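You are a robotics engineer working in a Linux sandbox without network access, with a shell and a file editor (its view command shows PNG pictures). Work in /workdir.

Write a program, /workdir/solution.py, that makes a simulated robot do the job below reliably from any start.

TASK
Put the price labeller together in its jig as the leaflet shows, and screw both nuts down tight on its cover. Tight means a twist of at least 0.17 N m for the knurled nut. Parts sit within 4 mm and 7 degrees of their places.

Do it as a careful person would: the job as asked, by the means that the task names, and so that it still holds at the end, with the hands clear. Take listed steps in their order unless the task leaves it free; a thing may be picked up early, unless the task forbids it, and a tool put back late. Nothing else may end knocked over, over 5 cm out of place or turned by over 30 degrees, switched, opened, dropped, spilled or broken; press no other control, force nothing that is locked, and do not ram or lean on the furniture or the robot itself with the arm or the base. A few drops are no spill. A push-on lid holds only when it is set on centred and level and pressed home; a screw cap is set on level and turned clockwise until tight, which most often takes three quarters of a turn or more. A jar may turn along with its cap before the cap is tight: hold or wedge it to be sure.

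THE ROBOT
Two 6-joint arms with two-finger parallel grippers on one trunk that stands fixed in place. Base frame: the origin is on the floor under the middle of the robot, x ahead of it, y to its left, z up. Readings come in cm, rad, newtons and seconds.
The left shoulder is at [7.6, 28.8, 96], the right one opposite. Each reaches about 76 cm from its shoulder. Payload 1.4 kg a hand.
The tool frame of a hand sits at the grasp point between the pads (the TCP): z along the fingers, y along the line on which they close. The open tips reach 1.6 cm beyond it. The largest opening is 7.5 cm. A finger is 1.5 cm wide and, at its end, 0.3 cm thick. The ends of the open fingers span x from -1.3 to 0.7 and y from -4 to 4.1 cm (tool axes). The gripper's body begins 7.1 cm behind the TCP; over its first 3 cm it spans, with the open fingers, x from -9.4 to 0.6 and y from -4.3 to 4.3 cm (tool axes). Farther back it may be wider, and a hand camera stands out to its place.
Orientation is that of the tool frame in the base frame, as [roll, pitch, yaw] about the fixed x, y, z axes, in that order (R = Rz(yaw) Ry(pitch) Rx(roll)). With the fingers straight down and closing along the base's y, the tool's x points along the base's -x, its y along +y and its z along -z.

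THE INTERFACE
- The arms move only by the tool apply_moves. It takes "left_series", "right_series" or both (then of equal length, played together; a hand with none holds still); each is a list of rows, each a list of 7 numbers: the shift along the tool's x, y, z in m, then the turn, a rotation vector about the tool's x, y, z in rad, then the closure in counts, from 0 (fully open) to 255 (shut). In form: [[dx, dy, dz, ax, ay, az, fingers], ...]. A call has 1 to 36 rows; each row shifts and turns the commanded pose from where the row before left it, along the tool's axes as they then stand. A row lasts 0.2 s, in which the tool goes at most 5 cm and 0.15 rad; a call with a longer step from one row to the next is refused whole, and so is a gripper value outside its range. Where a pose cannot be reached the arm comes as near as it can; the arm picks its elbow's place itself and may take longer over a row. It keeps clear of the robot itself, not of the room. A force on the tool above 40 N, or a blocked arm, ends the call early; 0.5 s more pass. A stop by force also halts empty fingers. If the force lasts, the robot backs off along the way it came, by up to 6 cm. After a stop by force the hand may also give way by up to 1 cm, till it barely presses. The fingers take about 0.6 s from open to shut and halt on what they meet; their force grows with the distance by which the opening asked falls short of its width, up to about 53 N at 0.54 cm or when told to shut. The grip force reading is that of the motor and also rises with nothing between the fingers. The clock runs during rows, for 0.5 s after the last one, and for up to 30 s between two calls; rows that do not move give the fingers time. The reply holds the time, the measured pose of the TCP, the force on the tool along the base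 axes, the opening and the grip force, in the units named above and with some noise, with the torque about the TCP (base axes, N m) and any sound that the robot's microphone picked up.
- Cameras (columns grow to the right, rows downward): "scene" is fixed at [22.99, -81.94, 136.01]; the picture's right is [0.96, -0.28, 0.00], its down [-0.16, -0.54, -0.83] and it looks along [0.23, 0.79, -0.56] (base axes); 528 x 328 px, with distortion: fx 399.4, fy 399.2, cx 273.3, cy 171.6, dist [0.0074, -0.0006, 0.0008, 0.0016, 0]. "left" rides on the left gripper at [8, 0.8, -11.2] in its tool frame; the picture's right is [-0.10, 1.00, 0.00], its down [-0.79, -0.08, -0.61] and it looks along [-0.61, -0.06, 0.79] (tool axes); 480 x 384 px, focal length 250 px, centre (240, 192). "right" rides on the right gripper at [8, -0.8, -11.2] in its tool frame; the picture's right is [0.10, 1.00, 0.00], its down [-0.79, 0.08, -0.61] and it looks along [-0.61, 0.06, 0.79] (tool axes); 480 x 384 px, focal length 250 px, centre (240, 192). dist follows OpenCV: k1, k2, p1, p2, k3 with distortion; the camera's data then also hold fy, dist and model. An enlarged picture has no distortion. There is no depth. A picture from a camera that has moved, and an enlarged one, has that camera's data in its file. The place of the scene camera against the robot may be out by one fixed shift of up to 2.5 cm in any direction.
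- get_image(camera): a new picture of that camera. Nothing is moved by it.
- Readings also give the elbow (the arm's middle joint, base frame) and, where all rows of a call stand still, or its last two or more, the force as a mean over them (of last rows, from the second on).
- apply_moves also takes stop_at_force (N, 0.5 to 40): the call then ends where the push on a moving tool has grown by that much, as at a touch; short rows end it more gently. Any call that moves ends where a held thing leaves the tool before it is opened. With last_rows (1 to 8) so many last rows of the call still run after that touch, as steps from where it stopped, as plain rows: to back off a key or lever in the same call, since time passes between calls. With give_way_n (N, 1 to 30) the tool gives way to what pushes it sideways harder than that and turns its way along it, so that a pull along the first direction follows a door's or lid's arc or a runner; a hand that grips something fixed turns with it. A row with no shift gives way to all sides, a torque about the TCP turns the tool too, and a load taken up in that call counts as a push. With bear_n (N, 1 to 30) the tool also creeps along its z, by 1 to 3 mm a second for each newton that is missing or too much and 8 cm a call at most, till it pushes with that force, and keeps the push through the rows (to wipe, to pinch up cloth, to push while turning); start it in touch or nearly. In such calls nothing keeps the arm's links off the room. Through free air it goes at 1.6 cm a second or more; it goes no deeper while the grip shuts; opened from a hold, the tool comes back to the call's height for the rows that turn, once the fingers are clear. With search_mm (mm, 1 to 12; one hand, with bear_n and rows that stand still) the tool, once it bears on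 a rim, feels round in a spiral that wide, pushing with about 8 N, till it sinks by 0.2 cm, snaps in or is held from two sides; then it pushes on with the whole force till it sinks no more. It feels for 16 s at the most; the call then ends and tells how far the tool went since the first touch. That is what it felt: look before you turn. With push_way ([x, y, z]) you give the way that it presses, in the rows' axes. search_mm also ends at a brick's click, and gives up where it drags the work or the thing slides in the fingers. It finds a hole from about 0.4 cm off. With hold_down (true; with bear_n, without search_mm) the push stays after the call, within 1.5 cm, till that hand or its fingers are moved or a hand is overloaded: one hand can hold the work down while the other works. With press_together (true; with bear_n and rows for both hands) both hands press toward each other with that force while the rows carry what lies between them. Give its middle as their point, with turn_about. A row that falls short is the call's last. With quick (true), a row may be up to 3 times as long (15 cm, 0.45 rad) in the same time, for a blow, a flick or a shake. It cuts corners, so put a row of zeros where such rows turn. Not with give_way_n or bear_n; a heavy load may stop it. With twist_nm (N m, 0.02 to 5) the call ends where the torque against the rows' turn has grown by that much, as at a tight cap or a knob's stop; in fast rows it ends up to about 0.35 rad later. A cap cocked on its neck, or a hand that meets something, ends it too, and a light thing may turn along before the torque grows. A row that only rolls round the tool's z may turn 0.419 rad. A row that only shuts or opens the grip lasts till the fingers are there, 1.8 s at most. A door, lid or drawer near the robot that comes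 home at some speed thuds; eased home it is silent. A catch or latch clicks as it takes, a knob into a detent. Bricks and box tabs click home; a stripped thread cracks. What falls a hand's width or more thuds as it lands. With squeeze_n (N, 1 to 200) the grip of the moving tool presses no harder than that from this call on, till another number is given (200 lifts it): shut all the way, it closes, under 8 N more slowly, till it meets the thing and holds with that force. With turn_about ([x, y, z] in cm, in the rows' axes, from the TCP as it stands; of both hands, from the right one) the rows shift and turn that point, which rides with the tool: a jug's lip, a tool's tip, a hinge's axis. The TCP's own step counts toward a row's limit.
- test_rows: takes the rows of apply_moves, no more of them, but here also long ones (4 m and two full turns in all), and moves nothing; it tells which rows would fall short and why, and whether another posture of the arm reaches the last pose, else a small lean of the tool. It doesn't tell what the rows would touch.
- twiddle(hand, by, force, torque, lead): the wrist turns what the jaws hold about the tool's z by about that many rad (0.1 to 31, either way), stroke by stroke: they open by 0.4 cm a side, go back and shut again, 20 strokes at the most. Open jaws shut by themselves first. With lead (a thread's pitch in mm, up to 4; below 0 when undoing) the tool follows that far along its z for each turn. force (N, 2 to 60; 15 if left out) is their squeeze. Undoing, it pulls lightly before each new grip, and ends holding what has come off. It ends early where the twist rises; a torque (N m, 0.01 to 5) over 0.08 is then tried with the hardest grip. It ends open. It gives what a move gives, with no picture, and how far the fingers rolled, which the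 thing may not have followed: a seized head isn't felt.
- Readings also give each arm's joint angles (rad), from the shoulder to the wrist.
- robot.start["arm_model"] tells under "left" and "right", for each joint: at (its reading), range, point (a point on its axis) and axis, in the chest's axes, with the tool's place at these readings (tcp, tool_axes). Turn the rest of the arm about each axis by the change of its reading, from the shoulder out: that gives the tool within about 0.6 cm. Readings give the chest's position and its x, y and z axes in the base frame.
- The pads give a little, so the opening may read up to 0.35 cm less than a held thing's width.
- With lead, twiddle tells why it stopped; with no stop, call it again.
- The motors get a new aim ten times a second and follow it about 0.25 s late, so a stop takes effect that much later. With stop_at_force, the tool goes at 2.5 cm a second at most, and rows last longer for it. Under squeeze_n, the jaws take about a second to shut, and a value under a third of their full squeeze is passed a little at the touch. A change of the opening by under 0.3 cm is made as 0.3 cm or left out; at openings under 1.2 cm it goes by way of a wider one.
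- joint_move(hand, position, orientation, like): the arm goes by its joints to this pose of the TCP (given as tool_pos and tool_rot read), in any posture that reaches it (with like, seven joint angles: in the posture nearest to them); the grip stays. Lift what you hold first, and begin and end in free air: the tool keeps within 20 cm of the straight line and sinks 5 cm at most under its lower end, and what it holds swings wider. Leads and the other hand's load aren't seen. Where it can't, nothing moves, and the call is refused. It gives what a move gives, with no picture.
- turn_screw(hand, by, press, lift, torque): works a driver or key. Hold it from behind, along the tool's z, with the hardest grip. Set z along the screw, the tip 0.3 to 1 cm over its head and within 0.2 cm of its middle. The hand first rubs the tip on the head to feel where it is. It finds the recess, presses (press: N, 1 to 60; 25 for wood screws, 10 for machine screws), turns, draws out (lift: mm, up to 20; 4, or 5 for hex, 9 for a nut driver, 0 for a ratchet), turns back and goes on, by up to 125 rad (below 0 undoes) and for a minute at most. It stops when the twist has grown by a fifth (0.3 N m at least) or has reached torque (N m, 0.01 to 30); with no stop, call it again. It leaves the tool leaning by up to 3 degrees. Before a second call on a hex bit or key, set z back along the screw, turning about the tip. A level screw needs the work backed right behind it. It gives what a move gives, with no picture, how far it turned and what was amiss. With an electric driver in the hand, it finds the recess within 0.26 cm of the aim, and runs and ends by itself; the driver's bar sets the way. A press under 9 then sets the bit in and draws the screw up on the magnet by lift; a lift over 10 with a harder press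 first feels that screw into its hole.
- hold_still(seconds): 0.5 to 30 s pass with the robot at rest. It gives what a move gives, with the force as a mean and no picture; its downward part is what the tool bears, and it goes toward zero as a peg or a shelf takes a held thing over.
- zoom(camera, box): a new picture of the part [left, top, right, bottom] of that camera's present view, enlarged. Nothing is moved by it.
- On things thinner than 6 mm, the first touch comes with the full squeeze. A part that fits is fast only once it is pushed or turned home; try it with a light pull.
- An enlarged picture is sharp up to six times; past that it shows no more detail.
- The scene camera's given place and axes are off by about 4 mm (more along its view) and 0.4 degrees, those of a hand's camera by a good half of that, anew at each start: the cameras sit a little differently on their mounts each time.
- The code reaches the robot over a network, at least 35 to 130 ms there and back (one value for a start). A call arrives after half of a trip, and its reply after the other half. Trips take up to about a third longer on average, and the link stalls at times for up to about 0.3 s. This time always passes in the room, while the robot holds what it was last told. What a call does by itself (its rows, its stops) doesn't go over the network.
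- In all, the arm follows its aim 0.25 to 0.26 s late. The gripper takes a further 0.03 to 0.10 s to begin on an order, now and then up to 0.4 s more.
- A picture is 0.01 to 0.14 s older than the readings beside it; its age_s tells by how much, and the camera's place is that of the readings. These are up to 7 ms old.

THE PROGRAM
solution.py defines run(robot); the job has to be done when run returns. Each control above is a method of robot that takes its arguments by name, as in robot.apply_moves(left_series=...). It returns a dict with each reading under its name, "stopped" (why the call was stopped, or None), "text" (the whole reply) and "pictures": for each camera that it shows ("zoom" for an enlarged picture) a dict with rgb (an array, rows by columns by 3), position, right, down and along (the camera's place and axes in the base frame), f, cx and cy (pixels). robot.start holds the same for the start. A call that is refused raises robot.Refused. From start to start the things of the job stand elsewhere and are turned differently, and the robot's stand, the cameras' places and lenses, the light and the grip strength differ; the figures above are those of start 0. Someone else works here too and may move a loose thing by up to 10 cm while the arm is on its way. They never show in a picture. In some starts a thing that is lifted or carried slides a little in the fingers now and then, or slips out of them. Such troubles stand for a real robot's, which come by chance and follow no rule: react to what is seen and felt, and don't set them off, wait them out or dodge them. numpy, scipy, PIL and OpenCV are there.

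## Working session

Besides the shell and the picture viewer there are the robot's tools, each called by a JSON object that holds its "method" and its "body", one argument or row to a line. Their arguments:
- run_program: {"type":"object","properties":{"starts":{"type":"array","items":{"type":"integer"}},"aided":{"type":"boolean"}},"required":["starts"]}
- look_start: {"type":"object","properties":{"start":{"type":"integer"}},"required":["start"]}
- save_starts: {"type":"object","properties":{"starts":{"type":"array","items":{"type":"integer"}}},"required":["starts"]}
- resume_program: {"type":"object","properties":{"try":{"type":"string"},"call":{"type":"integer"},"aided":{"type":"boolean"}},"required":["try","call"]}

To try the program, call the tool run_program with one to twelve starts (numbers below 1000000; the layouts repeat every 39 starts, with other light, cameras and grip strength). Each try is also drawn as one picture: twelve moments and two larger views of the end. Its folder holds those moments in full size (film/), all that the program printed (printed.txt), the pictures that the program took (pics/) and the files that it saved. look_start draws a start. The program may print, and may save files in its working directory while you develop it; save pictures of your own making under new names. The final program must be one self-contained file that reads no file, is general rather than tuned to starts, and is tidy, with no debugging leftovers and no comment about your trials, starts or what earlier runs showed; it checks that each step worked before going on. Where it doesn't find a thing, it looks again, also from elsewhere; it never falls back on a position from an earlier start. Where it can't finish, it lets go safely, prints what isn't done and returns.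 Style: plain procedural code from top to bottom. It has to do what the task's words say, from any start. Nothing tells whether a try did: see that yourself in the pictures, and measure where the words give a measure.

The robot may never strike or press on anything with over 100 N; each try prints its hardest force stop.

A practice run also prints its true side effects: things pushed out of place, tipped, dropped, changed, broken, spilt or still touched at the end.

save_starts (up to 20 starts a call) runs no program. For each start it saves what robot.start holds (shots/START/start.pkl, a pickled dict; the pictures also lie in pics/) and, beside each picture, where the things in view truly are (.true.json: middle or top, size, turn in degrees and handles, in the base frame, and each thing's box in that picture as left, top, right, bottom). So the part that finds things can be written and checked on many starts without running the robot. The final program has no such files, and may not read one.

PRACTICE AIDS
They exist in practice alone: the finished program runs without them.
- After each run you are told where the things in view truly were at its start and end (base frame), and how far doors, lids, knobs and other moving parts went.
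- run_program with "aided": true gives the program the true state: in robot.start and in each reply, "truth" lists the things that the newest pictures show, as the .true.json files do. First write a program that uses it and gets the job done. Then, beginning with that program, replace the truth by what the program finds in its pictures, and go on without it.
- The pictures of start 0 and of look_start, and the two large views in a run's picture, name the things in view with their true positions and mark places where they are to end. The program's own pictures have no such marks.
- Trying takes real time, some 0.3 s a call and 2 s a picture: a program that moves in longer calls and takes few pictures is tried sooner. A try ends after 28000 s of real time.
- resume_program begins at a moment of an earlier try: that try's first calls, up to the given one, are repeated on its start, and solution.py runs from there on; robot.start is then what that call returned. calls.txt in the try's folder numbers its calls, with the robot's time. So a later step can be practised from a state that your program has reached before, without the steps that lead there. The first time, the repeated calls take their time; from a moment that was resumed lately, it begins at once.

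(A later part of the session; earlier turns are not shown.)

```bash
cd /workdir; cat src/d_arm.py; cat lg.sh; cat build.sh
```

```text
# ---------------------------------------------------------------- the arms

SHOULDER, UPPER_ARM, FOREARM, WRIST_DROP = 2.0, 26.4, (24.5, 6.0), 7.4
WRIST_TO_TCP = np.array([4.4, 0.0, 16.63])
FINGERS_DOWN = np.diag([-1.0, 1.0, -1.0])
FRICTION = np.array([0.0025, 0.006, 0.006, 0.005, 0.004, 0.004])

# Errors of the readings: joint zeros (6), sag (4), place of the arm (3), its lean (2), camera on its mount (6).
USUAL_ERRORS = np.r_[np.zeros(6), 0.01, 0.004, 0.016, 0.008, np.zeros(11)]
ERROR_SPREAD = np.r_[[0.012] * 3, [0.06] * 3, [0.006] * 4, [1.2] * 3, [0.008] * 2, [0.2] * 3, [0.004] * 3]


def hand_turn(yaw, pitch):
    """Fingers closing level, seen from the camera's side toward the yaw, leaning away from it by the pitch."""
    return turn((0, 0, yaw)) @ turn((0, -pitch, 0)) @ FINGERS_DOWN


def chain(arm, angles):
    """Tool pose for the angles slew, shoulder, elbow, wrist, side and roll."""
    slew, shoulder, elbow, wrist, side, roll = angles
    fore = shoulder + elbow - np.pi / 2
    hand = fore + wrist - np.pi / 2
    out = (SHOULDER + UPPER_ARM * np.sin(shoulder) + FOREARM[0] * np.cos(fore) + FOREARM[1] * np.sin(fore)
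           - WRIST_DROP * np.sin(hand))
    high = (UPPER_ARM * np.cos(shoulder) - FOREARM[0] * np.sin(fore) + FOREARM[1] * np.cos(fore)
            - WRIST_DROP * np.cos(hand))
    rotation = turn((0, 0, slew)) @ turn((0, hand, 0)) @ turn((side, 0, 0)) @ turn((0, 0, roll)) @ FINGERS_DOWN
    return frame(arm["base"] + (out * np.cos(slew), out * np.sin(slew), high) + rotation @ WRIST_TO_TCP, rotation)


def unchain(arm, pose):
    """Angles for a tool pose; the elbow's is negative where the arm is too short."""
    x, y, z = pose[:3, 3] - pose[:3, :3] @ WRIST_TO_TCP - arm["base"]
    slew = np.arctan2(y, x)
    rest = turn((0, 0, -slew)) @ pose[:3, :3] @ FINGERS_DOWN
    hand, side, roll = np.arctan2(rest[0, 2], rest[2, 2]), -np.arcsin(rest[1, 2]), np.arctan2(rest[1, 0], rest[1, 1])
    out, high = np.hypot(x, y) - SHOULDER + WRIST_DROP * np.sin(hand), z + WRIST_DROP * np.cos(hand)
    fore = np.hypot(*FOREARM)
    cosine = (out ** 2 + high ** 2 - UPPER_ARM ** 2 - fore ** 2) / (2 * UPPER_ARM * fore)
    bend = np.arccos(np.clip(cosine, -1, 1))
    shoulder = np.arctan2(out, high) - np.arctan2(fore * np.sin(bend), UPPER_ARM + fore * np.cos(bend))
    elbow = bend + np.arctan2(FOREARM[1], FOREARM[0])
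    return np.array([slew, shoulder, elbow if cosine < 1 else -cosine, hand + np.pi - shoulder - elbow, side, roll])


def joint_errors(errors, angles):
    _, shoulder, elbow, wrist, side, _ = angles
    fore = np.sin(shoulder + elbow)
    sag = np.array([(np.sin(shoulder) + fore) / 2, fore, np.sin(shoulder + elbow + wrist), -np.sin(side)])
    return errors[:6] + np.r_[0, errors[6:10] * sag, 0]


def stand(arm, errors):
    return nudged(np.eye(4), np.r_[errors[10:15], 0], arm["base"])


def true_tool(arm, angles, errors):
    return stand(arm, errors) @ chain(arm, angles + joint_errors(errors, angles)) @ frame(arm["pads"])


def true_mount(arm, errors):
    return frame(errors[15:18] - arm["pads"], turn(errors[18:21])) @ arm["mount"]


def angles_for(arm, pose):
    """The readings at which the tool truly has this pose."""
    angles = unchain(arm, arm["unstand"] @ pose @ frame(-arm["pads"]))
    return angles - joint_errors(arm["errors"], angles)


def slack(arm, angles):
    """How far the nearest joint is from where the arm stops being usable."""
    return min(np.min(angles - arm["low"]), np.min(arm["high"] - angles))


def reachable(arm, pose, spare=0.0):
    camera = carry(pose, arm["mount"][:3, 3]) - arm["base"]
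    wrist = carry(pose, -WRIST_TO_TCP) - arm["base"]
    return (min(np.hypot(*camera[:2]) + 3, np.hypot(*wrist[:2])) > 14
            and slack(arm, angles_for(arm, pose)) > spare)


def tool(arm):
    return true_tool(arm, arm["angles"], arm["errors"])


def camera_pose(picture):
    return frame(picture["position"], squared_up(np.c_[picture["right"], picture["down"], picture["along"]]))


def read_pose(reply, name):
    return frame(reply[name + "_tool_pos"], Rotation.from_euler("xyz", reply[name + "_tool_rot"]).as_matrix())


def new_arm(robot, name, things):
    model = robot.start["arm_model"][name]
    limits = np.array(model["range"])
    picture = robot.start["pictures"][name]
    arm = {
        "robot": robot, "things": things, "name": name, "side": 1 if name == "left" else -1,
        "base": np.r_[model["point"][0][:2], model["point"][1][2]] + robot.start["chest position"],
        "low": np.array([-1.6, limits[1, 0], 0.45, limits[4, 0], -1.3, limits[6, 0] + 0.05]),
        "high": np.array([1.6, limits[1, 1], limits[3, 1] - 0.1, limits[4, 1] - 0.03, 1.3, limits[6, 1] - 0.05]),
        "mount": inverse(read_pose(robot.start, name)) @ camera_pose(picture),
        "focal": picture["f"], "centre": np.array([picture["cx"], picture["cy"]], float),
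        "errors": USUAL_ERRORS.copy(), "unstand": np.eye(4), "pads": np.zeros(3), "sightings": [],
        "sense": np.ones(6), "trail": np.zeros(6), "approaches": 0, "in_step": False, "parked": False,
        "closure": 0, "load": None, "held": None, "haven": None, "mishaps": [],
    }
    take_readings(arm, robot.start)
    arm["command"], arm["goal"] = arm["angles"].copy(), tool(arm)
    return arm


def take_readings(arm, reply):
    name = arm["name"]
    arm["angles"] = unchain(arm, read_pose(reply, name))
    arm["width"] = reply[name + "_width"]
    arm["force"] = np.array(reply[name + "_contact_force"], float)
    arm["torque"] = np.array(reply[name + "_wrist_torque"], float)


def calibrate(arm, jig, anchored):
    """Fit the errors of the readings to the camera poses that the case gave away. Gives the jig's pose."""
    def residuals(values):
        errors, place = USUAL_ERRORS + values[3:] * ERROR_SPREAD, jig @ flat(*values[:2], 0, values[2])
        mount = true_mount(arm, errors)
        misses = np.array([difference(true_tool(arm, angles, errors) @ mount, place @ camera)
                           for angles, camera in arm["sightings"]]) / np.repeat([0.07, 0.002], 3)
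        misses /= (1 + np.mean(misses ** 2, 1, keepdims=True) / 9) ** 0.25
        return np.r_[misses.ravel(), values[3:], values[:3] * (1e5 if anchored else 0.1)]

    values = least_squares(residuals, np.r_[0, 0, 0, (arm["errors"] - USUAL_ERRORS) / ERROR_SPREAD], max_nfev=15).x
    arm["errors"] = USUAL_ERRORS + values[3:] * ERROR_SPREAD
    arm["unstand"] = inverse(stand(arm, arm["errors"]))
    return jig if anchored else jig @ flat(*values[:2], 0, values[2])


def play(arm, path, rest=1, **options):
    """Command the joints through a path of angles, a row each. Tells why the arm stopped short, if it did."""
    rows, pose, stopped = [], chain(arm, arm["command"]), None
    for angles in path:
        start, end = pose, chain(arm, angles)
        count = 1 + int(np.max(np.linalg.norm(difference(end, start).reshape(2, 3), axis=1) / (4.9, 0.147)))
        for share in np.arange(1, count + 1) / count:
            step = inverse(pose) @ between(start, end, share)
            pose = pose @ step
            rows.append([*map(float, step[:3, 3] / 100), *map(float, turn_vector(step[:3, :3])), arm["closure"]])
        arm["command"] = np.array(angles)
    rows += [[0.0] * 6 + [arm["closure"]]] * rest
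    while rows and not stopped:
        reply = arm["robot"].apply_moves(**{arm["name"] + "_series": rows[:36]}, **options)
        take_readings(arm, reply)
        rows, stopped = rows[36:], reply["stopped"]
    if not stopped and np.linalg.norm((pose - chain(arm, arm["angles"]))[:3, 3]) > 4:
        stopped = "out of reach"
    if stopped:
        arm.update(command=arm["angles"].copy(), goal=tool(arm), in_step=False)
    return stopped


def resume_command(arm):
    """In free air, give the arm a command that is known, after a stop has changed it."""
    pose = chain(arm, arm["angles"])
    slew, shoulder, elbow, wrist, side, roll = arm["angles"]
    like = [-arm["side"] * slew, shoulder, 0, elbow, wrist, np.pi / 2 + arm["side"] * side, arm["side"] * roll]
    command = arm["angles"].copy()
    try:
        take_readings(arm, arm["robot"].joint_move(
            hand=arm["name"], position=pose[:3, 3].tolist(), like=[float(angle) for angle in like],
            orientation=Rotation.from_matrix(pose[:3, :3]).as_euler("xyz").tolist()))
    except arm["robot"].Refused:
        return
    arm["command"], arm["in_step"] = command, True


def paced(arm, corners, speed):
    """Rows along a path of angles, at up to this many cm a row, easing in and out."""
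    poses = [chain(arm, angles) for angles in corners]
    steps = np.array([difference(after, before) for before, after in zip(poses, poses[1:])])
    cost = np.maximum(np.linalg.norm(steps[:, :3], axis=1) / speed,
                      np.linalg.norm(steps[:, 3:], axis=1) / min(0.13, 0.06 * speed))
    done = np.r_[0, np.cumsum(cost + 1e-6)]
    if done[-1] < 1:
        return [corners[-1]]
    pace = np.r_[0.5, np.ones(int(np.ceil(done[-1])) - 1), 0.7, 0.3]
    marks = np.cumsum(pace) / pace.sum() * done[-1]
    return list(np.array([np.interp(marks, done, joint) for joint in np.transpose(corners)]).T)


def between(start, end, share):
    step = difference(end, start) * share
    return frame(start[:3, 3] + step[:3], turn(step[3:]) @ start[:3, :3])


def line(arm, start, goal):
    """Readings along the straight way between two poses."""
    count = 1 + int(np.linalg.norm(difference(goal, start) * np.repeat([1, 15], 3)))
    path = np.array([angles_for(arm, between(start, goal, share)) for share in np.arange(1, count + 1) / count])
    path[:, 2] = np.maximum(path[:, 2], 0.3)
    return path


def move(arm, goal, speed=1.5, via=(), **options):
    """Go straight on to the pose, with each joint commanded beyond it by as much as it trails."""
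    corners, last, marks = [], angles_for(arm, arm["goal"]), [arm["goal"], *via, goal]
    for angles in np.vstack([line(arm, *leg) for leg in zip(marks, marks[1:])]):
        arm["sense"] = np.where(np.abs(angles - last) > 0.001, np.sign(angles - last), arm["sense"])
        lead = arm["sense"] * FRICTION + arm["trail"]
        corners += [angles + lead] if corners else [last + lead, angles + lead]
        last = angles
    arm["goal"] = goal
    return play(arm, corners[:1] + paced(arm, corners, speed), **options)


def approach(arm, goal):
    """Come down on the pose so that every joint slides a known way, and learn how far each trails its command."""
    end, above = angles_for(arm, goal), shifted(goal, 0.6 * UP)
    back = angles_for(arm, above) - end
    arm["sense"] = np.where(np.abs(back) > 0.0005, -np.sign(back), arm["sense"])
    turning = end - arm["sense"] * (np.maximum(np.abs(back), 0.6 * FRICTION) + FRICTION) + arm["trail"]
    command = end + arm["sense"] * FRICTION + arm["trail"]
    path = paced(arm, [arm["command"], *(line(arm, arm["goal"], above)[:-1] + arm["trail"]), turning], 2.0)
    arm["goal"] = goal
    stopped = play(arm, path + [turning + share * (command - turning) for share in (0, 0.5, 0.85, 1)])
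    if not stopped:
        arm["approaches"] += 1
        arm["trail"] = arm["trail"] + np.clip(end - arm["angles"], -0.03, 0.03) / min(arm["approaches"] + 0.15, 3)
    return stopped


def relax(arm):
    """Command the joints to where they are, so that the hand presses on nothing."""
    arm["goal"] = tool(arm)
    return play(arm, [arm["angles"] + arm["trail"]])


def settle(arm, goal, within, at_worst):
    """Come down on the pose until the readings agree with it, asking a little less at each try."""
    for allowed in np.linspace(within, at_worst, 6):
        if approach(arm, goal):
            return False
        if np.linalg.norm(tool(arm)[:3, 3] - goal[:3, 3]) < allowed:
            return True
    return False


def room_for_hand(arm, pose):
    """The clearance of the hand and of what it holds."""
    things = others(arm["things"], arm["load"])
    gap = room(things, hand_shape(round(arm["width"], 1)), pose)
    return gap if arm["load"] is None else min(gap, room(things, arm["load"]["shape"], pose @ arm["held"]))


def arc(arm, start, end, inward, upward):
    """A path by the joints that sinks no lower than its ends, bent inward and upward by so much."""
    heights, path = (chain(arm, start)[2, 3], chain(arm, end)[2, 3]), []
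    for share in np.linspace(0, 1, 25):
        angles, bend = start + share * (end - start), min(1.0, 4 * share, 4 - 4 * share)
        pose = chain(arm, angles)
        shift = (max(0.0, np.interp(share, (0, 1), heights) - pose[2, 3]) + bend * upward) * UP
        bent = unchain(arm, shifted(pose, shift - bend * inward * np.array([np.cos(angles[0]), np.sin(angles[0]), 0])))
        path.append(bent if slack(arm, bent) > 0 else angles)
    return path


def swing(arm, goal):
    """Go to the pose by the joints, round what stands in the way."""
    if not arm["in_step"]:
        resume_command(arm)
    best = (-np.inf, None)
    for bend in ((0, 0), (2, 2), (6, 0), (6, 5), (-4, 2), (12, 3), (0, 8), (-6, 8), (12, 12)):
        path = arc(arm, arm["command"], angles_for(arm, goal), *bend)
        gaps = [room_for_hand(arm, true_tool(arm, angles, arm["errors"])) for angles in path]
        best = max(best, (min(gaps[1:-1]), path), key=lambda entry: entry[0])
        if best[0] >= min(0.8, gaps[0], gaps[-1]):
            break
    arm.update(goal=goal, trail=np.zeros(6), approaches=0)
    return play(arm, paced(arm, best[1], 4.0 if arm["load"] is None else 2.5))


def set_fingers(arm, opening, squeeze=200):
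    arm["closure"] = int(np.clip(round(255 * (1 - opening / 7.5)), 0, 255))
    return play(arm, [], rest=3, squeeze_n=squeeze)


# ---------------------------------------------------------------- pictures

def eye_of(arm, pose=None):
    """The whole field of the hand's camera, now or at a tool pose."""
    pose = tool(arm) if pose is None else pose
    return {"pose": pose @ true_mount(arm, arm["errors"]), "f": arm["focal"], "centre": arm["centre"]}


def look(arm, at=None, margin=8):
    """A picture from the hand's camera, enlarged to the given points if there are any."""
    view, size = eye_of(arm), 2 * arm["centre"]
    if at is None:
        picture = arm["robot"].get_image(camera=arm["name"])["pictures"][arm["name"]]
    else:
        pixels = np.clip(project(view, at), 0, size)
        part = size * np.clip(np.max((np.ptp(pixels, axis=0) + 2 * margin) / size), 1 / 6, 1)
        corner = np.clip((pixels.min(0) + pixels.max(0) - part) / 2, 0, size - part)
        box = [int(round(value)) for value in (*corner, *(corner + part))]
        picture = arm["robot"].zoom(camera=arm["name"], box=box)["pictures"]["zoom"]
    rgb = np.ascontiguousarray(picture["rgb"])
    view.update(rgb=rgb, smooth=cv2.GaussianBlur(rgb.astype(np.float32), (0, 0), 0.7), f=picture["f"],
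                centre=np.array([picture["cx"], picture["cy"]], float),
                blockers=placed(hand_shape(round(arm["width"], 1))["solids"][:-1], tool(arm)))
    v, u = np.mgrid[4:rgb.shape[0]:8, 4:rgb.shape[1]:8]
    rays = np.c_[(np.c_[u.ravel(), v.ravel()] - view["centre"]) / view["f"], np.ones(u.size)]
    covered = hidden(carry(view["pose"], 25 * rays), view["pose"][:3, 3], view["blockers"], grow=0.25)
    view["free"] = cv2.resize((~covered).reshape(u.shape).astype(np.float32), rgb.shape[1::-1])
    return view

#!/bin/bash
# lg.sh run start [from] [to] [pattern]
awk -v a=${3:-0} -v b=${4:-99999} '{c=substr($1,2)+0} c>=a&&c<=b' runs/$(printf %03d $1)_start$2/log.txt | grep -E "${5:-.}" | sed -E 's/ q \(.*//; s/  +/ /g; s/ rot \(.*//' | cut -c1-${W:-130}
#!/bin/bash
cd /workdir; python - <<'PY'
import glob,re
s=''.join(open(f).read() for f in sorted(glob.glob('src/*.py')))
s=re.sub(r'\n+(# -{20,} )',r'\n\n\n\1',s)
open('solution.py','w').write(s)
PY
```

```bash
cd /workdir; cat src/h_do.py src/i_nuts.py src/z_run.py
```

```text
# ---------------------------------------------------------------- taking, carrying and placing

# How far aside, below and above its seat, and how far turned, a part may be seen to lie.
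SEATED = {"nut": (0.6, 1.0, 0.55, 0.25), "spring": (0.7, 0.6, 0.35, 0.1)}


def sight_part(scene, arm, part, pose, spread, reach, axes=np.eye(3), pivot=None):
    """The part's pose from one new picture, or None if it does not show near the given one."""
    kind, blockers = part["kind"], blockers_of(scene, part)
    pivot = middle_of(kind, pose) if pivot is None else pivot
    view = look(arm, carry(pose, part["shape"]["points"]), 10 + 12 * reach)
    for wider in (1, 2.5):
        seen, score = fit_part(kind, pose, [view], wider * np.array(spread), wider * reach, blockers, axes, pivot)
        if kind == "spring":
            start = pose if arm["load"] is part else seen
            seen, score = fit_coils(start, view, wider * np.minimum(spread, 0.15), blockers, axes, pivot)
        if score > 0.55:
            return seen
    return None


def sight_load(scene, arm):
    """See how the part lies between the fingers. Tells whether it shows there."""
    pose, part = tool(arm), arm["load"]
    tilt = min(0.08, 0.4 / size_of(part["kind"]))
    spin = tilt if part["kind"] == "cover" else 0.015
    seen = sight_part(scene, arm, part, pose @ arm["held"], [0.15, 0.05, 0.15, spin, tilt, spin], 0.45, pose[:3, :3],
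                      carry(pose, (0.1, 0, 1.2)))
    if seen is not None:
        arm["held"] = inverse(pose) @ seen
    return seen is not None


def holding(arm):
    return arm["load"] is not None and arm["width"] > 0.5


def let_go(scene, arm, margin):
    """Stop pressing, and open the fingers by so much."""
    relax(arm)
    part, arm["load"] = arm["load"], None
    if part is not None:
        note(scene, part, upright(part["kind"], tool(arm) @ arm["held"]))
    set_fingers(arm, arm["width"] + 0.1 + margin)


def lifts_case(scene, arm):
    """Lift the hand a little out of the case. If the case comes along, set it back and tell so."""
    low = tool(arm)
    if low[2, 3] > TABLE + 7 or not on_jig(scene, low[:3, 3]):
        return False
    move(arm, shifted(low, 1.0 * way_in(low)), 0.5)
    here = tool(arm)[:3, 3]
    if carry(sight_jig(scene, arm, here - low[:3, 3]) @ inverse(scene["jig"]), here)[2] < here[2] + 0.45:
        return False
    move(arm, low, 0.3)
    return True


def rise(scene, arm):
    """Go up to the height of travel, first the way in which things slide out of the fingers."""
    if arm["goal"][2, 3] < CARRY_HEIGHT - 0.5:
        top = lifted(arm["goal"])
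        for margin in (0.6, 0.6, 1.0):
            if not lifts_case(scene, arm):
                break
            let_go(scene, arm, margin)
        if abs(arm["goal"][2, 1]) > 0.1:
            move(arm, shifted(arm["goal"], 2 * way_in(arm["goal"])))
        move(arm, top)


def take(scene, part, way):
    """Close the fingers on the part as planned. Tells whether they hold it."""
    arm, grasp, kind = take_turn(scene, way["arm"]), way["grasp"], part["kind"]
    goal = way["pose"] @ grasp["pose"]
    over = (part["points"][:, 2].max() + 0.9 - carry(goal, (0.1, 0, 1.6))[2]) * way_in(goal)
    set_fingers(arm, way["opening"])
    if swing(arm, lifted(shifted(goal, over))):
        return False
    tilt, seen = min(0.03, 0.15 / size_of(kind)), None
    for higher in (0, 3, 6):
        pose = shifted(goal, over + higher * UP)
        if seen is None and reachable(arm, pose) and not approach(arm, pose):
            seen = sight_part(scene, arm, part, part["pose"], [0.25, 0.25, 0.12, tilt, tilt, 2 * tilt], 0.6)
    if not arm["in_step"] or seen is None or np.any(np.array(unlike(kind, seen, part["pose"])) > (0.9, 0.2)):
        return False
    goal = seen @ inverse(part["pose"]) @ goal
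    if approach(arm, shifted(goal, over)) or not settle(arm, goal, 0.13, 0.3):
        return False
    off = (inverse(tool(arm)) @ goal)[:3, 3] * (1, 0, 1)
    set_fingers(arm, 0, HANDLING[kind]["squeeze"])
    part["handled"] = True
    if abs(arm["width"] + 0.1 - grasp["width"]) > 0.4:
        set_fingers(arm, way["opening"])
        return False
    arm.update(load=part, held=frame(off) @ inverse(grasp["pose"]), haven=shifted(goal, 0.1 * UP))
    note(scene, part, None)
    return True


def pick(scene, part, way):
    """Take the part and lift it. Tells whether it came up."""
    arm = way["arm"]
    if take(scene, part, way):
        rise(scene, arm)
    return arm["in_step"] and holding(arm)


def draw_back(arm):
    """Take the open fingers off a part that the other hand holds."""
    move(arm, shifted(arm["goal"], 6 * way_in(arm["goal"])))
    park(arm)


def hand_over(scene, part, way):
    """Hold the part out to the other hand, which puts it down upright. Tells whether that hand got it."""
    giver, taker = way["arm"], way["then"]["arm"]
    aimed = way["goal"] @ inverse(giver["held"])
    if swing(giver, lifted(aimed)) or approach(giver, aimed) or not holding(giver) or not sight_load(scene, giver):
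        return False
    note(scene, part, tool(giver) @ giver["held"])
    hand = new_thing("hand", hand_shape(round(giver["width"], 1)), tool(giver))
    scene["things"].append(hand)
    passed = take(scene, part, dict(way["then"], pose=part["pose"]))
    if not passed:
        draw_back(taker)
    scene["things"][:] = others(scene["things"], hand)
    note(scene, part, None)
    if passed:
        giver["load"] = None
        set_fingers(giver, 3.5)
        draw_back(giver)
        sight_load(scene, taker)
        taker["haven"] = stop_for_load(taker, way["then"])
        set_down(scene, taker, taker["haven"])
    return passed


def height_over(arm, goal):
    """How far the held part is above this pose of it."""
    kind = arm["load"]["kind"]
    return middle_of(kind, tool(arm) @ arm["held"])[2] - middle_of(kind, goal)[2]


def sight_seat(scene, arm, seat):
    """The seat as the arm reckons it in its present posture."""
    return sight_jig(scene, arm) @ inverse(scene["jig"]) @ seat


def hover(scene, arm, seat, height):
    """Bring the held part exactly over its seat, by sight. Gives the seat as the arm reckons it here, or None."""
    goal = seat
    for extra in (0.5, 0.0, 0.0):
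        aimed = goal @ inverse(arm["held"])
        if approach(arm, shifted(aimed, (height + extra) * UP)) or not holding(arm) or not sight_load(scene, arm):
            return None
        if seat_for_load(scene, arm, [seat]) is None:
            return None
        goal = sight_seat(scene, arm, seat)
        if not extra and np.linalg.norm((goal @ inverse(arm["held"]) - aimed)[:3, 3]) < 0.08:
            break
    return None if approach(arm, shifted(goal @ inverse(arm["held"]), height * UP)) else goal


def seat_for_load(scene, arm, seats):
    """The best of these poses for the part as it now lies in the fingers, or None if the hand has no room there."""
    grasp = {"pose": inverse(arm["held"]), "width": arm["width"]}
    seat = best_hold(arm, scene["things"], [shifted(seat, 0.3 * UP) for seat in seats], grasp, (0.4,))[1]
    return None if seat is None else shifted(seat, -0.3 * UP)


def feel_round(arm, reach):
    """Keep pressing and rub the held part round in a widening spiral, so that it drops in where it can."""
    pose, share = arm["goal"], np.linspace(0, 1, 30)
    radius = np.minimum(1.6 * share, 5 - 5 * share).clip(0, 1)
    offsets = radius[:, None] * np.c_[np.cos(19 * share), np.sin(19 * share), 0 * share]
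    return play(arm, [angles_for(arm, shifted(pose, offset * reach)) + arm["trail"] for offset in offsets])


def insert(scene, arm, seat):
    """Lower the held part on to its seat. Tells whether it went in."""
    kind = arm["load"]["kind"]
    entry = HANDLING[kind]["entry"]
    # The cover is hollow, so the studs reach its holes well after they have passed its edge.
    caught = 0.6 if kind == "cover" else entry - 0.8
    for _ in range(4):
        goal = hover(scene, arm, seat, entry + 0.45)
        if goal is None:
            return False
        aimed = goal @ inverse(arm["held"])
        for height in (caught, -0.3) if caught > 0 else (-0.3,):
            stopped = move(arm, shifted(aimed, height * UP), 0.5)
            if not stopped and (height_over(arm, goal) > max(height, 0) + 0.36 or kind == "spring"):
                stopped = feel_round(arm, np.array([0.3, 0.7, 0]) if kind == "spring" else 0.5)
            if stopped or height_over(arm, goal) > max(height, 0) + 0.42:
                break
        else:
            return holding(arm)
        if not holding(arm) or lifts_case(scene, arm):
            return holding(arm)
        move(arm, shifted(aimed, (entry + 1.2) * UP))
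    return False


def over_thread(scene, arm, seat):
    """How far the held nut is above the start of its thread, by sight."""
    sight_load(scene, arm)
    return height_over(arm, sight_seat(scene, arm, seat))


def start_nut(scene, arm, seat):
    """Set the held nut gently on its stud. Tells whether the thread took it; from then on it must not be lifted."""
    for _ in range(7):
        goal = hover(scene, arm, seat, 0.7)
        if goal is None:
            return False
        aimed = goal @ inverse(arm["held"])
        move(arm, shifted(aimed, -0.45 * UP), 0.2, squeeze_n=8)
        height = over_thread(scene, arm, seat)
        for reach in (0.4, 0.6):
            if height > 0.06 and holding(arm) and not feel_round(arm, reach):
                height = over_thread(scene, arm, seat)
        if not holding(arm) or height < 0.13:
            return holding(arm)
        before = height_over(arm, goal)
        move(arm, shifted(aimed, (before + 0.55) * UP), 0.3)
        if height_over(arm, goal) < before + 0.22:
            move(arm, aimed, 0.3)
            return holding(arm)
        move(arm, shifted(aimed, 1.5 * UP), squeeze_n=HANDLING["nut"]["squeeze"])
    return False


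def nut_height(nut):
    """How far the nut on its stud still is from the cover."""
    return nut["pose"][2, 3] - TABLE - NUT_DOWN


def note_upside_down(scene, nut):
    """The thread takes only one face of a nut; the other way up, the nut slides down the stud and spins freely."""
    note(scene, nut, upright("nut", nut["pose"] @ spun("nut", (np.pi, 0, 0))))


def stop_for_load(arm, way):
    """The tool's pose for putting the part down as planned; with the hand as planned, if it cannot turn enough."""
    aimed, planned = way["goal"] @ inverse(arm["held"]), way["goal"] @ way["grasp"]["pose"]
    if reachable(arm, aimed, 0.02) and reachable(arm, lifted(aimed)):
        return aimed
    lowest = [carry(pose @ arm["held"], arm["load"]["shape"]["points"])[:, 2].min() for pose in (aimed, planned)]
    return shifted(planned, (lowest[0] - lowest[1]) * UP)


def set_down(scene, arm, aimed):
    """Lower the held part to this pose of the tool."""
    rise(scene, arm)
    if holding(arm) and not swing(arm, lifted(aimed)) and not approach(arm, shifted(aimed, 1.0 * UP)):
        move(arm, aimed, 0.5)


def is_seated(scene, part):
    if not part["found"] or part["pose"][2, 2] < 0:
        return False
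    kind, seat = part["kind"], scene["jig"] @ part["seat"]
    off = middle_of(kind, part["pose"]) - middle_of(kind, seat)
    aside, below, above, angle = SEATED.get(kind, (0.35, 0.4, 0.3, 0.09))
    return np.linalg.norm(off[:2]) < aside and -below < off[2] < above and unlike(kind, part["pose"], seat)[1] < angle


def locate(scene, part, pose):
    """Find the part again, at this pose if it is there. Near its seat, a doubtful look is repeated from elsewhere."""
    seat = scene["jig"] @ part["seat"]
    found = examine(scene, part, pose, FAIR)
    if unlike(part["kind"], part["pose"], seat)[0] < 1.5 and pose[2, 2] > 0 and not (found and is_seated(scene, part)):
        found = examine(scene, part, seat, FAIR) or found
    return found or search(scene, part, middle_of(part["kind"], pose))


def deliver(scene, part, way):
    """Bring the lifted part where the plan wants it. Tells whether it got there."""
    arm = way["arm"]
    if "then" in way:
        return hand_over(scene, part, way)
    if not way["seats"]:
        part["stops"] += 1
        set_down(scene, arm, stop_for_load(arm, way))
        return True
    seat = seat_for_load(scene, arm, alike_poses(part["kind"], way["goal"]))
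    fit = start_nut if part["kind"] == "nut" else insert
    return seat is not None and not swing(arm, lifted(seat @ inverse(arm["held"]))) and fit(scene, arm, seat)


def bring(scene, part, way):
    """One go at the part; if that fails, it is put back where it lay."""
    arm = way["arm"]
    if not (pick(scene, part, way) and sight_load(scene, arm) and deliver(scene, part, way)):
        arm["mishaps"].append(way["pose"] @ way["grasp"]["pose"])
        if holding(arm):
            set_down(scene, arm, arm["haven"])
    for arm in scene["arms"]:
        if arm["load"] is not None:
            let_go(scene, arm, 0.6)
        rise(scene, arm)


def check(scene, part):
    """Look again at a part that was on its seat, and put it back if it has moved."""
    locate(scene, part, part["pose"])
    return assemble(scene, part)


def assemble(scene, part):
    """Work on the part until it is seen on its seat."""
    for _ in range(8):
        if not part["found"] and not search(scene, part, scene["jig"][:3, 3]):
            return False
        if is_seated(scene, part):
            break
        way = plan(scene, part)
        if way is not None:
            bring(scene, part, way)
        locate(scene, part, part["pose"])
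        if part["kind"] == "nut" and is_seated(scene, part) and nut_height(part) < 0.27:
            note_upside_down(scene, part)
    part["done"] = is_seated(scene, part)
    return part["done"]

# ---------------------------------------------------------------- screwing the nuts down

NUT_OPENING, TIGHT = 3.6, 0.32


def rolled(pose, centre, angle):
    """The pose turned clockwise about the upright line through the centre."""
    return nudged(pose, np.r_[0, 0, 0, -angle * UP], centre)


def stroke(arm, start, centre, first, last, **options):
    """Swing the hand about the upright line through the centre, between two clockwise angles from the start."""
    angles = np.linspace(first, last, 2 + int(abs(last - first) / 0.2))[1:]
    *via, goal = [rolled(start, centre, angle) for angle in angles]
    return move(arm, goal, 2.0, via, **options)


def plan_strokes(scene, nut):
    """The arm, its first pose and the angle for the longest strokes on the nut; None if no hand has room there."""
    centre, things = np.r_[nut["pose"][:2, 3], TABLE + NUT_DOWN], others(scene["things"], nut)
    best = (0.0, None)
    for arm in scene["arms"]:
        for pitch in np.radians(np.arange(10, 55, 5)):
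            poses = [flat(*centre, bearing(arm, centre) + yaw) @ tip_pose(pitch, 0.38)
                     for yaw in np.linspace(1.2, -1.2, 25)]
            free, count = ndimage.label([reachable(arm, pose, 0.1) and reachable(arm, shifted(pose, 4 * UP), 0.05)
                                         and room(things, hand_shape(NUT_OPENING), pose) > 0.2 for pose in poses])
            for stretch in [np.flatnonzero(free == label + 1) for label in range(count)]:
                span = 0.1 * (len(stretch) - 1)
                if span > 0.55 and span + 2 - 1.5 * pitch > best[0]:
                    best = (span + 2 - 1.5 * pitch, (arm, poses[stretch[0]], span))
    return best[1]


def straddle(scene, arm, nut, start, span):
    """Bring the open fingers round the nut, halfway through a stroke. Gives the stroke's first pose and its centre."""
    centre = nut["pose"][:3, 3]
    start = shifted(start, max(0.0, nut_height(nut)) * UP)
    goal = rolled(start, centre, span / 2)
    set_fingers(take_turn(scene, arm), NUT_OPENING)
    if swing(arm, lifted(goal)) or approach(arm, shifted(goal, 1.7 * UP)):
        return None
    seen = sight_part(scene, arm, nut, nut["pose"], [0.2, 0.2, 0.1, 0.005, 0.005, 0.005], 0.45)
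    if seen is None:
        return None
    shift = seen[:3, 3] - centre
    if approach(arm, shifted(goal, shift + 1.7 * UP)) or not settle(arm, shifted(goal, shift), 0.1, 0.28):
        return None
    return shifted(start, shift), centre + shift


def grip_nut(arm, squeeze):
    set_fingers(arm, 0, squeeze)
    return abs(arm["width"] - 2.28) < 0.25


def feel_twist(arm, start, centre, span, friction, before=0.0):
    """Make a stroke in steps, till the nut is tight. Gives the angle reached and the twists beyond friction."""
    at, twists = 0.0, [0.0]
    while at < span and np.mean(twists[-2:]) < TIGHT:
        step = 0.3 if max(before, twists[-1]) < 0.13 else 0.07 if twists[-1] < TIGHT else 0.01
        if stroke(arm, start, centre, at, min(span, at + step), rest=3) or arm["width"] < 2:
            break
        at = min(span, at + step)
        twists.append(arm["torque"][2] - friction)
    return at, twists


def screw(arm, start, centre, span, height):
    """Turn the nut stroke by stroke, following it down. It ends "tight", "halted" or still turning "free"."""
    if stroke(arm, start, centre, span / 2, 0):
        return "halted"
    at, twists = feel_twist(arm, start, centre, span, 0.0)
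    friction, sink, twists = np.median(twists[1:] or [0.0]), span * LEAD / (2 * np.pi), [0.0]
    for left in np.arange(height, -2.5 * LEAD, -sink):
        pose = shifted(start, (max(left, 0.0) - height) * UP)
        if not arm["in_step"] or stroke(arm, pose, centre, at, 0):
            return "halted"
        arm["trail"] = arm["trail"] + 0.5 * (angles_for(arm, pose) - arm["angles"])
        if left > 2.5 * LEAD:
            at = span
            turned = grip_nut(arm, 30) and not stroke(arm, pose, centre, 0, span, twist_nm=0.2)
        else:
            turned = grip_nut(arm, 200)
            at, twists = feel_twist(arm, pose, centre, span, friction, twists[-1]) if turned else (0.0, [0.0])
            if np.mean(twists[-2:]) >= TIGHT:
                stroke(arm, pose, centre, at, at - 0.15)
                return "tight"
        if not turned:
            return "halted"
        set_fingers(arm, NUT_OPENING)
    return "free"


def tighten(scene, nut):
    """Screw the nut down. Tells whether it took the twist and is seen on the cover."""
    idle = 0
    for _ in range(8):
        way = plan_strokes(scene, nut) if assemble(scene, nut) else None
        if way is None:
            return False
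        arm, start, span = way
        stance = straddle(scene, arm, nut, start, span)
        outcome = "halted" if stance is None else screw(arm, *stance, span, max(0.0, nut_height(nut)))
        relax(arm)
        set_fingers(arm, NUT_OPENING)
        rise(scene, arm)
        down = locate(scene, nut, flat(*nut["pose"][:2, 3], TABLE + NUT_DOWN)) and abs(nut_height(nut)) < 0.25
        if down and outcome == "tight":
            return True
        idle += down and outcome == "free"
        if idle == 2:
            idle = 0
            note_upside_down(scene, nut)
    return False


def share_studs(scene):
    """Give each nut the stud on its own side."""
    first, second = scene["parts"][-2:]
    if first["found"] and second["found"] and first["pose"][1, 3] < second["pose"][1, 3]:
        first["seat"], second["seat"] = second["seat"], first["seat"]


def do_job(scene):
    """Go through the leaflet's steps. Gives what is not done."""
    parts = scene["parts"]
    inside, cover, nuts = parts[:6], parts[6], parts[7:]
    if not get_bearings(scene):
        return "the case was not found in its jig, so nothing is put together"
    find_furniture(scene)
    survey(scene)
    for part in inside:
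        if not assemble(scene, part):
            return f"the {part['kind']} is not in its place, and the later steps are not done"
    for part in inside[:-1]:
        if not check(scene, part):
            return f"the {part['kind']} has left its place, and the cover and nuts are not put on"
    if not assemble(scene, cover):
        return "the cover is not on, and the nuts are not put on"
    share_studs(scene)
    loose = [nut for nut in nuts if not tighten(scene, nut)]
    if loose:
        return f"{len(loose)} of the two nuts could not be screwed down tight"
    if not (locate(scene, cover, cover["pose"]) and is_seated(scene, cover)):
        return "both nuts are tight, but the cover is not seen to sit right"
    return None


def clear_hands(scene):
    """Put down what a hand still holds, and take both hands away."""
    for arm in scene["arms"]:
        part = arm["load"]
        if part is not None:
            on_stud = part["kind"] == "nut" and height_over(arm, scene["jig"] @ part["seat"]) < 0.4
            if holding(arm) and not on_stud:
                set_down(scene, arm, arm["haven"])
            let_go(scene, arm, 0.6)
        elif arm["closure"] == 255 and arm["width"] > 0.5:
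            let_go(scene, arm, 0.6)
        rise(scene, arm)
        park(arm)


def run(robot):
    scene = new_scene(robot)
    try:
        undone = do_job(scene)
    except (robot.Refused, LookupError, ValueError, cv2.error) as trouble:
        left = ", ".join(part["kind"] for part in scene["parts"] if not part["done"] or part["kind"] == "nut")
        undone = f"{trouble}; still open: {left}"
    clear_hands(scene)
    print("The labeller is put together and both nuts are tight." if undone is None else f"Not done: {undone}.")
```

```bash
cd /workdir; W=200 ./lg.sh 52 166 300 400; tail -30 runs/052_start166/printed.txt | cut -c1-200
```

```text
[300] move z7.2 (-0.3,0.1,0.3) F (1.6,0.1,-0.6) w1.24
[301] approach (-0.3,0.3,1.3)
[302] sight lever 0.82 (0.3,-0.0,-0.2) deg(-0.6,0.1,-0.3)
[303] jig 0.82 n641 (-1.4,2.0,-0.2) mrad(0.1,-0.4,-0.5)
[303] off (0.5,-2.0,32.4)
[304] approach (-1.1,-0.7,-0.6)
[305] sight lever 0.83 (-0.0,0.0,-0.2) deg(0.0,-0.1,0.6)
[306] jig 0.84 n637 (-1.7,3.0,-0.2) mrad(-1.3,1.4,2.1)
[306] off (-0.4,-1.8,25.9)
[307] approach (-1.4,-0.2,0.1)
[308] sight lever 0.79 (0.3,0.0,-0.3) deg(-0.2,0.2,0.1)
[309] jig 0.83 n634 (-1.9,3.1,-0.2) mrad(-0.7,0.1,2.3)
[309] off (-1.4,-0.8,25.8)
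[310] approach (-1.0,-1.5,-1.3)
[311] move z5.2 (4.3,2.6,8.0) F (-1.7,-0.8,3.1) w1.24
[312] feel (8.5,2.3,5.0)
[313] move z6.7 (1.1,0.3,-0.5) F (-0.6,0.1,0.0) w1.24
[314] jig 0.82 n709 (-1.4,2.4,0.7) mrad(-0.2,0.1,1.7)
[315] move z7.2 (1.6,1.1,0.7) F (0.5,0.0,-1.3) w1.24
[316] approach (-1.0,1.4,-0.9)
[317] sight lever 0.79 (-0.6,-0.2,-0.1) deg(0.1,-0.8,-0.5)
[318] jig 0.84 n664 (-1.5,2.8,0.2) mrad(0.7,-0.3,2.0)
[318] off (0.4,-1.1,31.1)
[319] approach (0.3,-0.0,-0.2)
[320] sight lever 0.77 (0.0,-0.1,-0.2) deg(0.3,-0.0,-0.1)
[321] jig 0.83 n640 (-1.9,3.2,0.4) mrad(0.7,-0.3,1.8)
[321] off (1.0,-0.6,25.7)
[322] approach (0.6,-0.2,-0.0)
[323] move z5.2 (3.2,2.8,8.0) F (-0.7,-0.2,2.6) w1.24
[324] feel (8.9,1.1,5.7)
[325] move z6.8 (2.1,-0.2,0.8) F (0.3,-0.3,-1.2) w1.24
[326] jig 0.83 n740 (-0.7,0.6,0.7) mrad(0.7,0.2,-0.9)
[327] move z7.2 (-1.6,-0.4,-1.6) F (0.8,-0.7,-1.4) w1.24
[327] insert False
[328] move z9.7 (2.0,0.8,0.5) F (0.1,-0.5,-1.5) w1.24
[330] approach (0.1,-1.3,-1.9)
[331] move z3.2 (-0.1,-1.1,0.1) F (-0.1,-0.8,1.7) w1.24
[332] relax (0.4,-0.8,0.4) F (-0.9,-2.4,0.2)
[334] move z9.3 (0.6,-0.1,-0.4) F (0.3,0.3,-0.8) w1.94
[339] identify lever 0.91 (-16.6,21.9,1.8) y-92 T0
[339] LOCATED lever True [('(-17.2,22.4,1.8)', 0)]
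[339] PLAN lever right cost 2.3 pitch -28 open 2.3 seat
[343] approach (1.2,-1.1,-1.0)
[344] sight lever 0.91 (-1.6,0.5,1.7) deg(1.7,0.1,0.4)
[345] approach (-0.3,-2.4,-4.7)
[346] approach (-0.5,0.2,1.0)
[348] move z9.3 (-0.9,0.6,1.0) F (0.8,-0.6,-0.9) w1.24
[348] pick lever True w 1.24/1.10
[349] sight lever 0.78 (-1.0,-0.0,1.2) deg(0.2,2.3,-0.0)
[350] Traceback (most recent call last):
[350] VERDICT head 1 roller 1 wheel 1 lever 303!! spring 415!! roll 438!! cover 367!! nut 132!! nut 132!!
Traceback (most recent call last):
  File "/workdir/harness.py", line 113, in go
    try: body(Proxy(robot))
         ~~~~^^^^^^^^^^^^^^
  File "/workdir/src/z_run.py", line 57, in run
    clear_hands(scene)
    ~~~~~~~~~~~^^^^^^^
  File "/workdir/src/z_run.py", line 42, in clear_hands
    set_down(scene, arm, arm["haven"])
    ~~~~~~~~^^^^^^^^^^^^^^^^^^^^^^^^^^
  File "/workdir/src/h_do.py", line 258, in set_down
    if holding(arm) and not swing(arm, lifted(aimed)) and not approach(arm, shifted(aimed, 1.0 * UP)):
                            ~~~~~^^^^^^^^^^^^^^^^^^^^
  File "/workdir/src/d_arm.py", line 280, in swing
    return play(arm, paced(arm, best[1], 4.0 if arm["load"] is None else 2.5))
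  File "/workdir/src/d_arm.py", line 146, in play
    for share in np.arange(1, count + 1) / count:
                 ~~~~~~~~~^^^^^^^^^^^^^^
numpy._core._exceptions._ArrayMemoryError: Unable to allocate 11.7 GiB for an array with shape (1570144160,) and data type int64

VERDICT head 1 roller 1 wheel 1 lever 303!! spring 415!! roll 438!! cover 367!! nut 132!! nut 132!! 350
```

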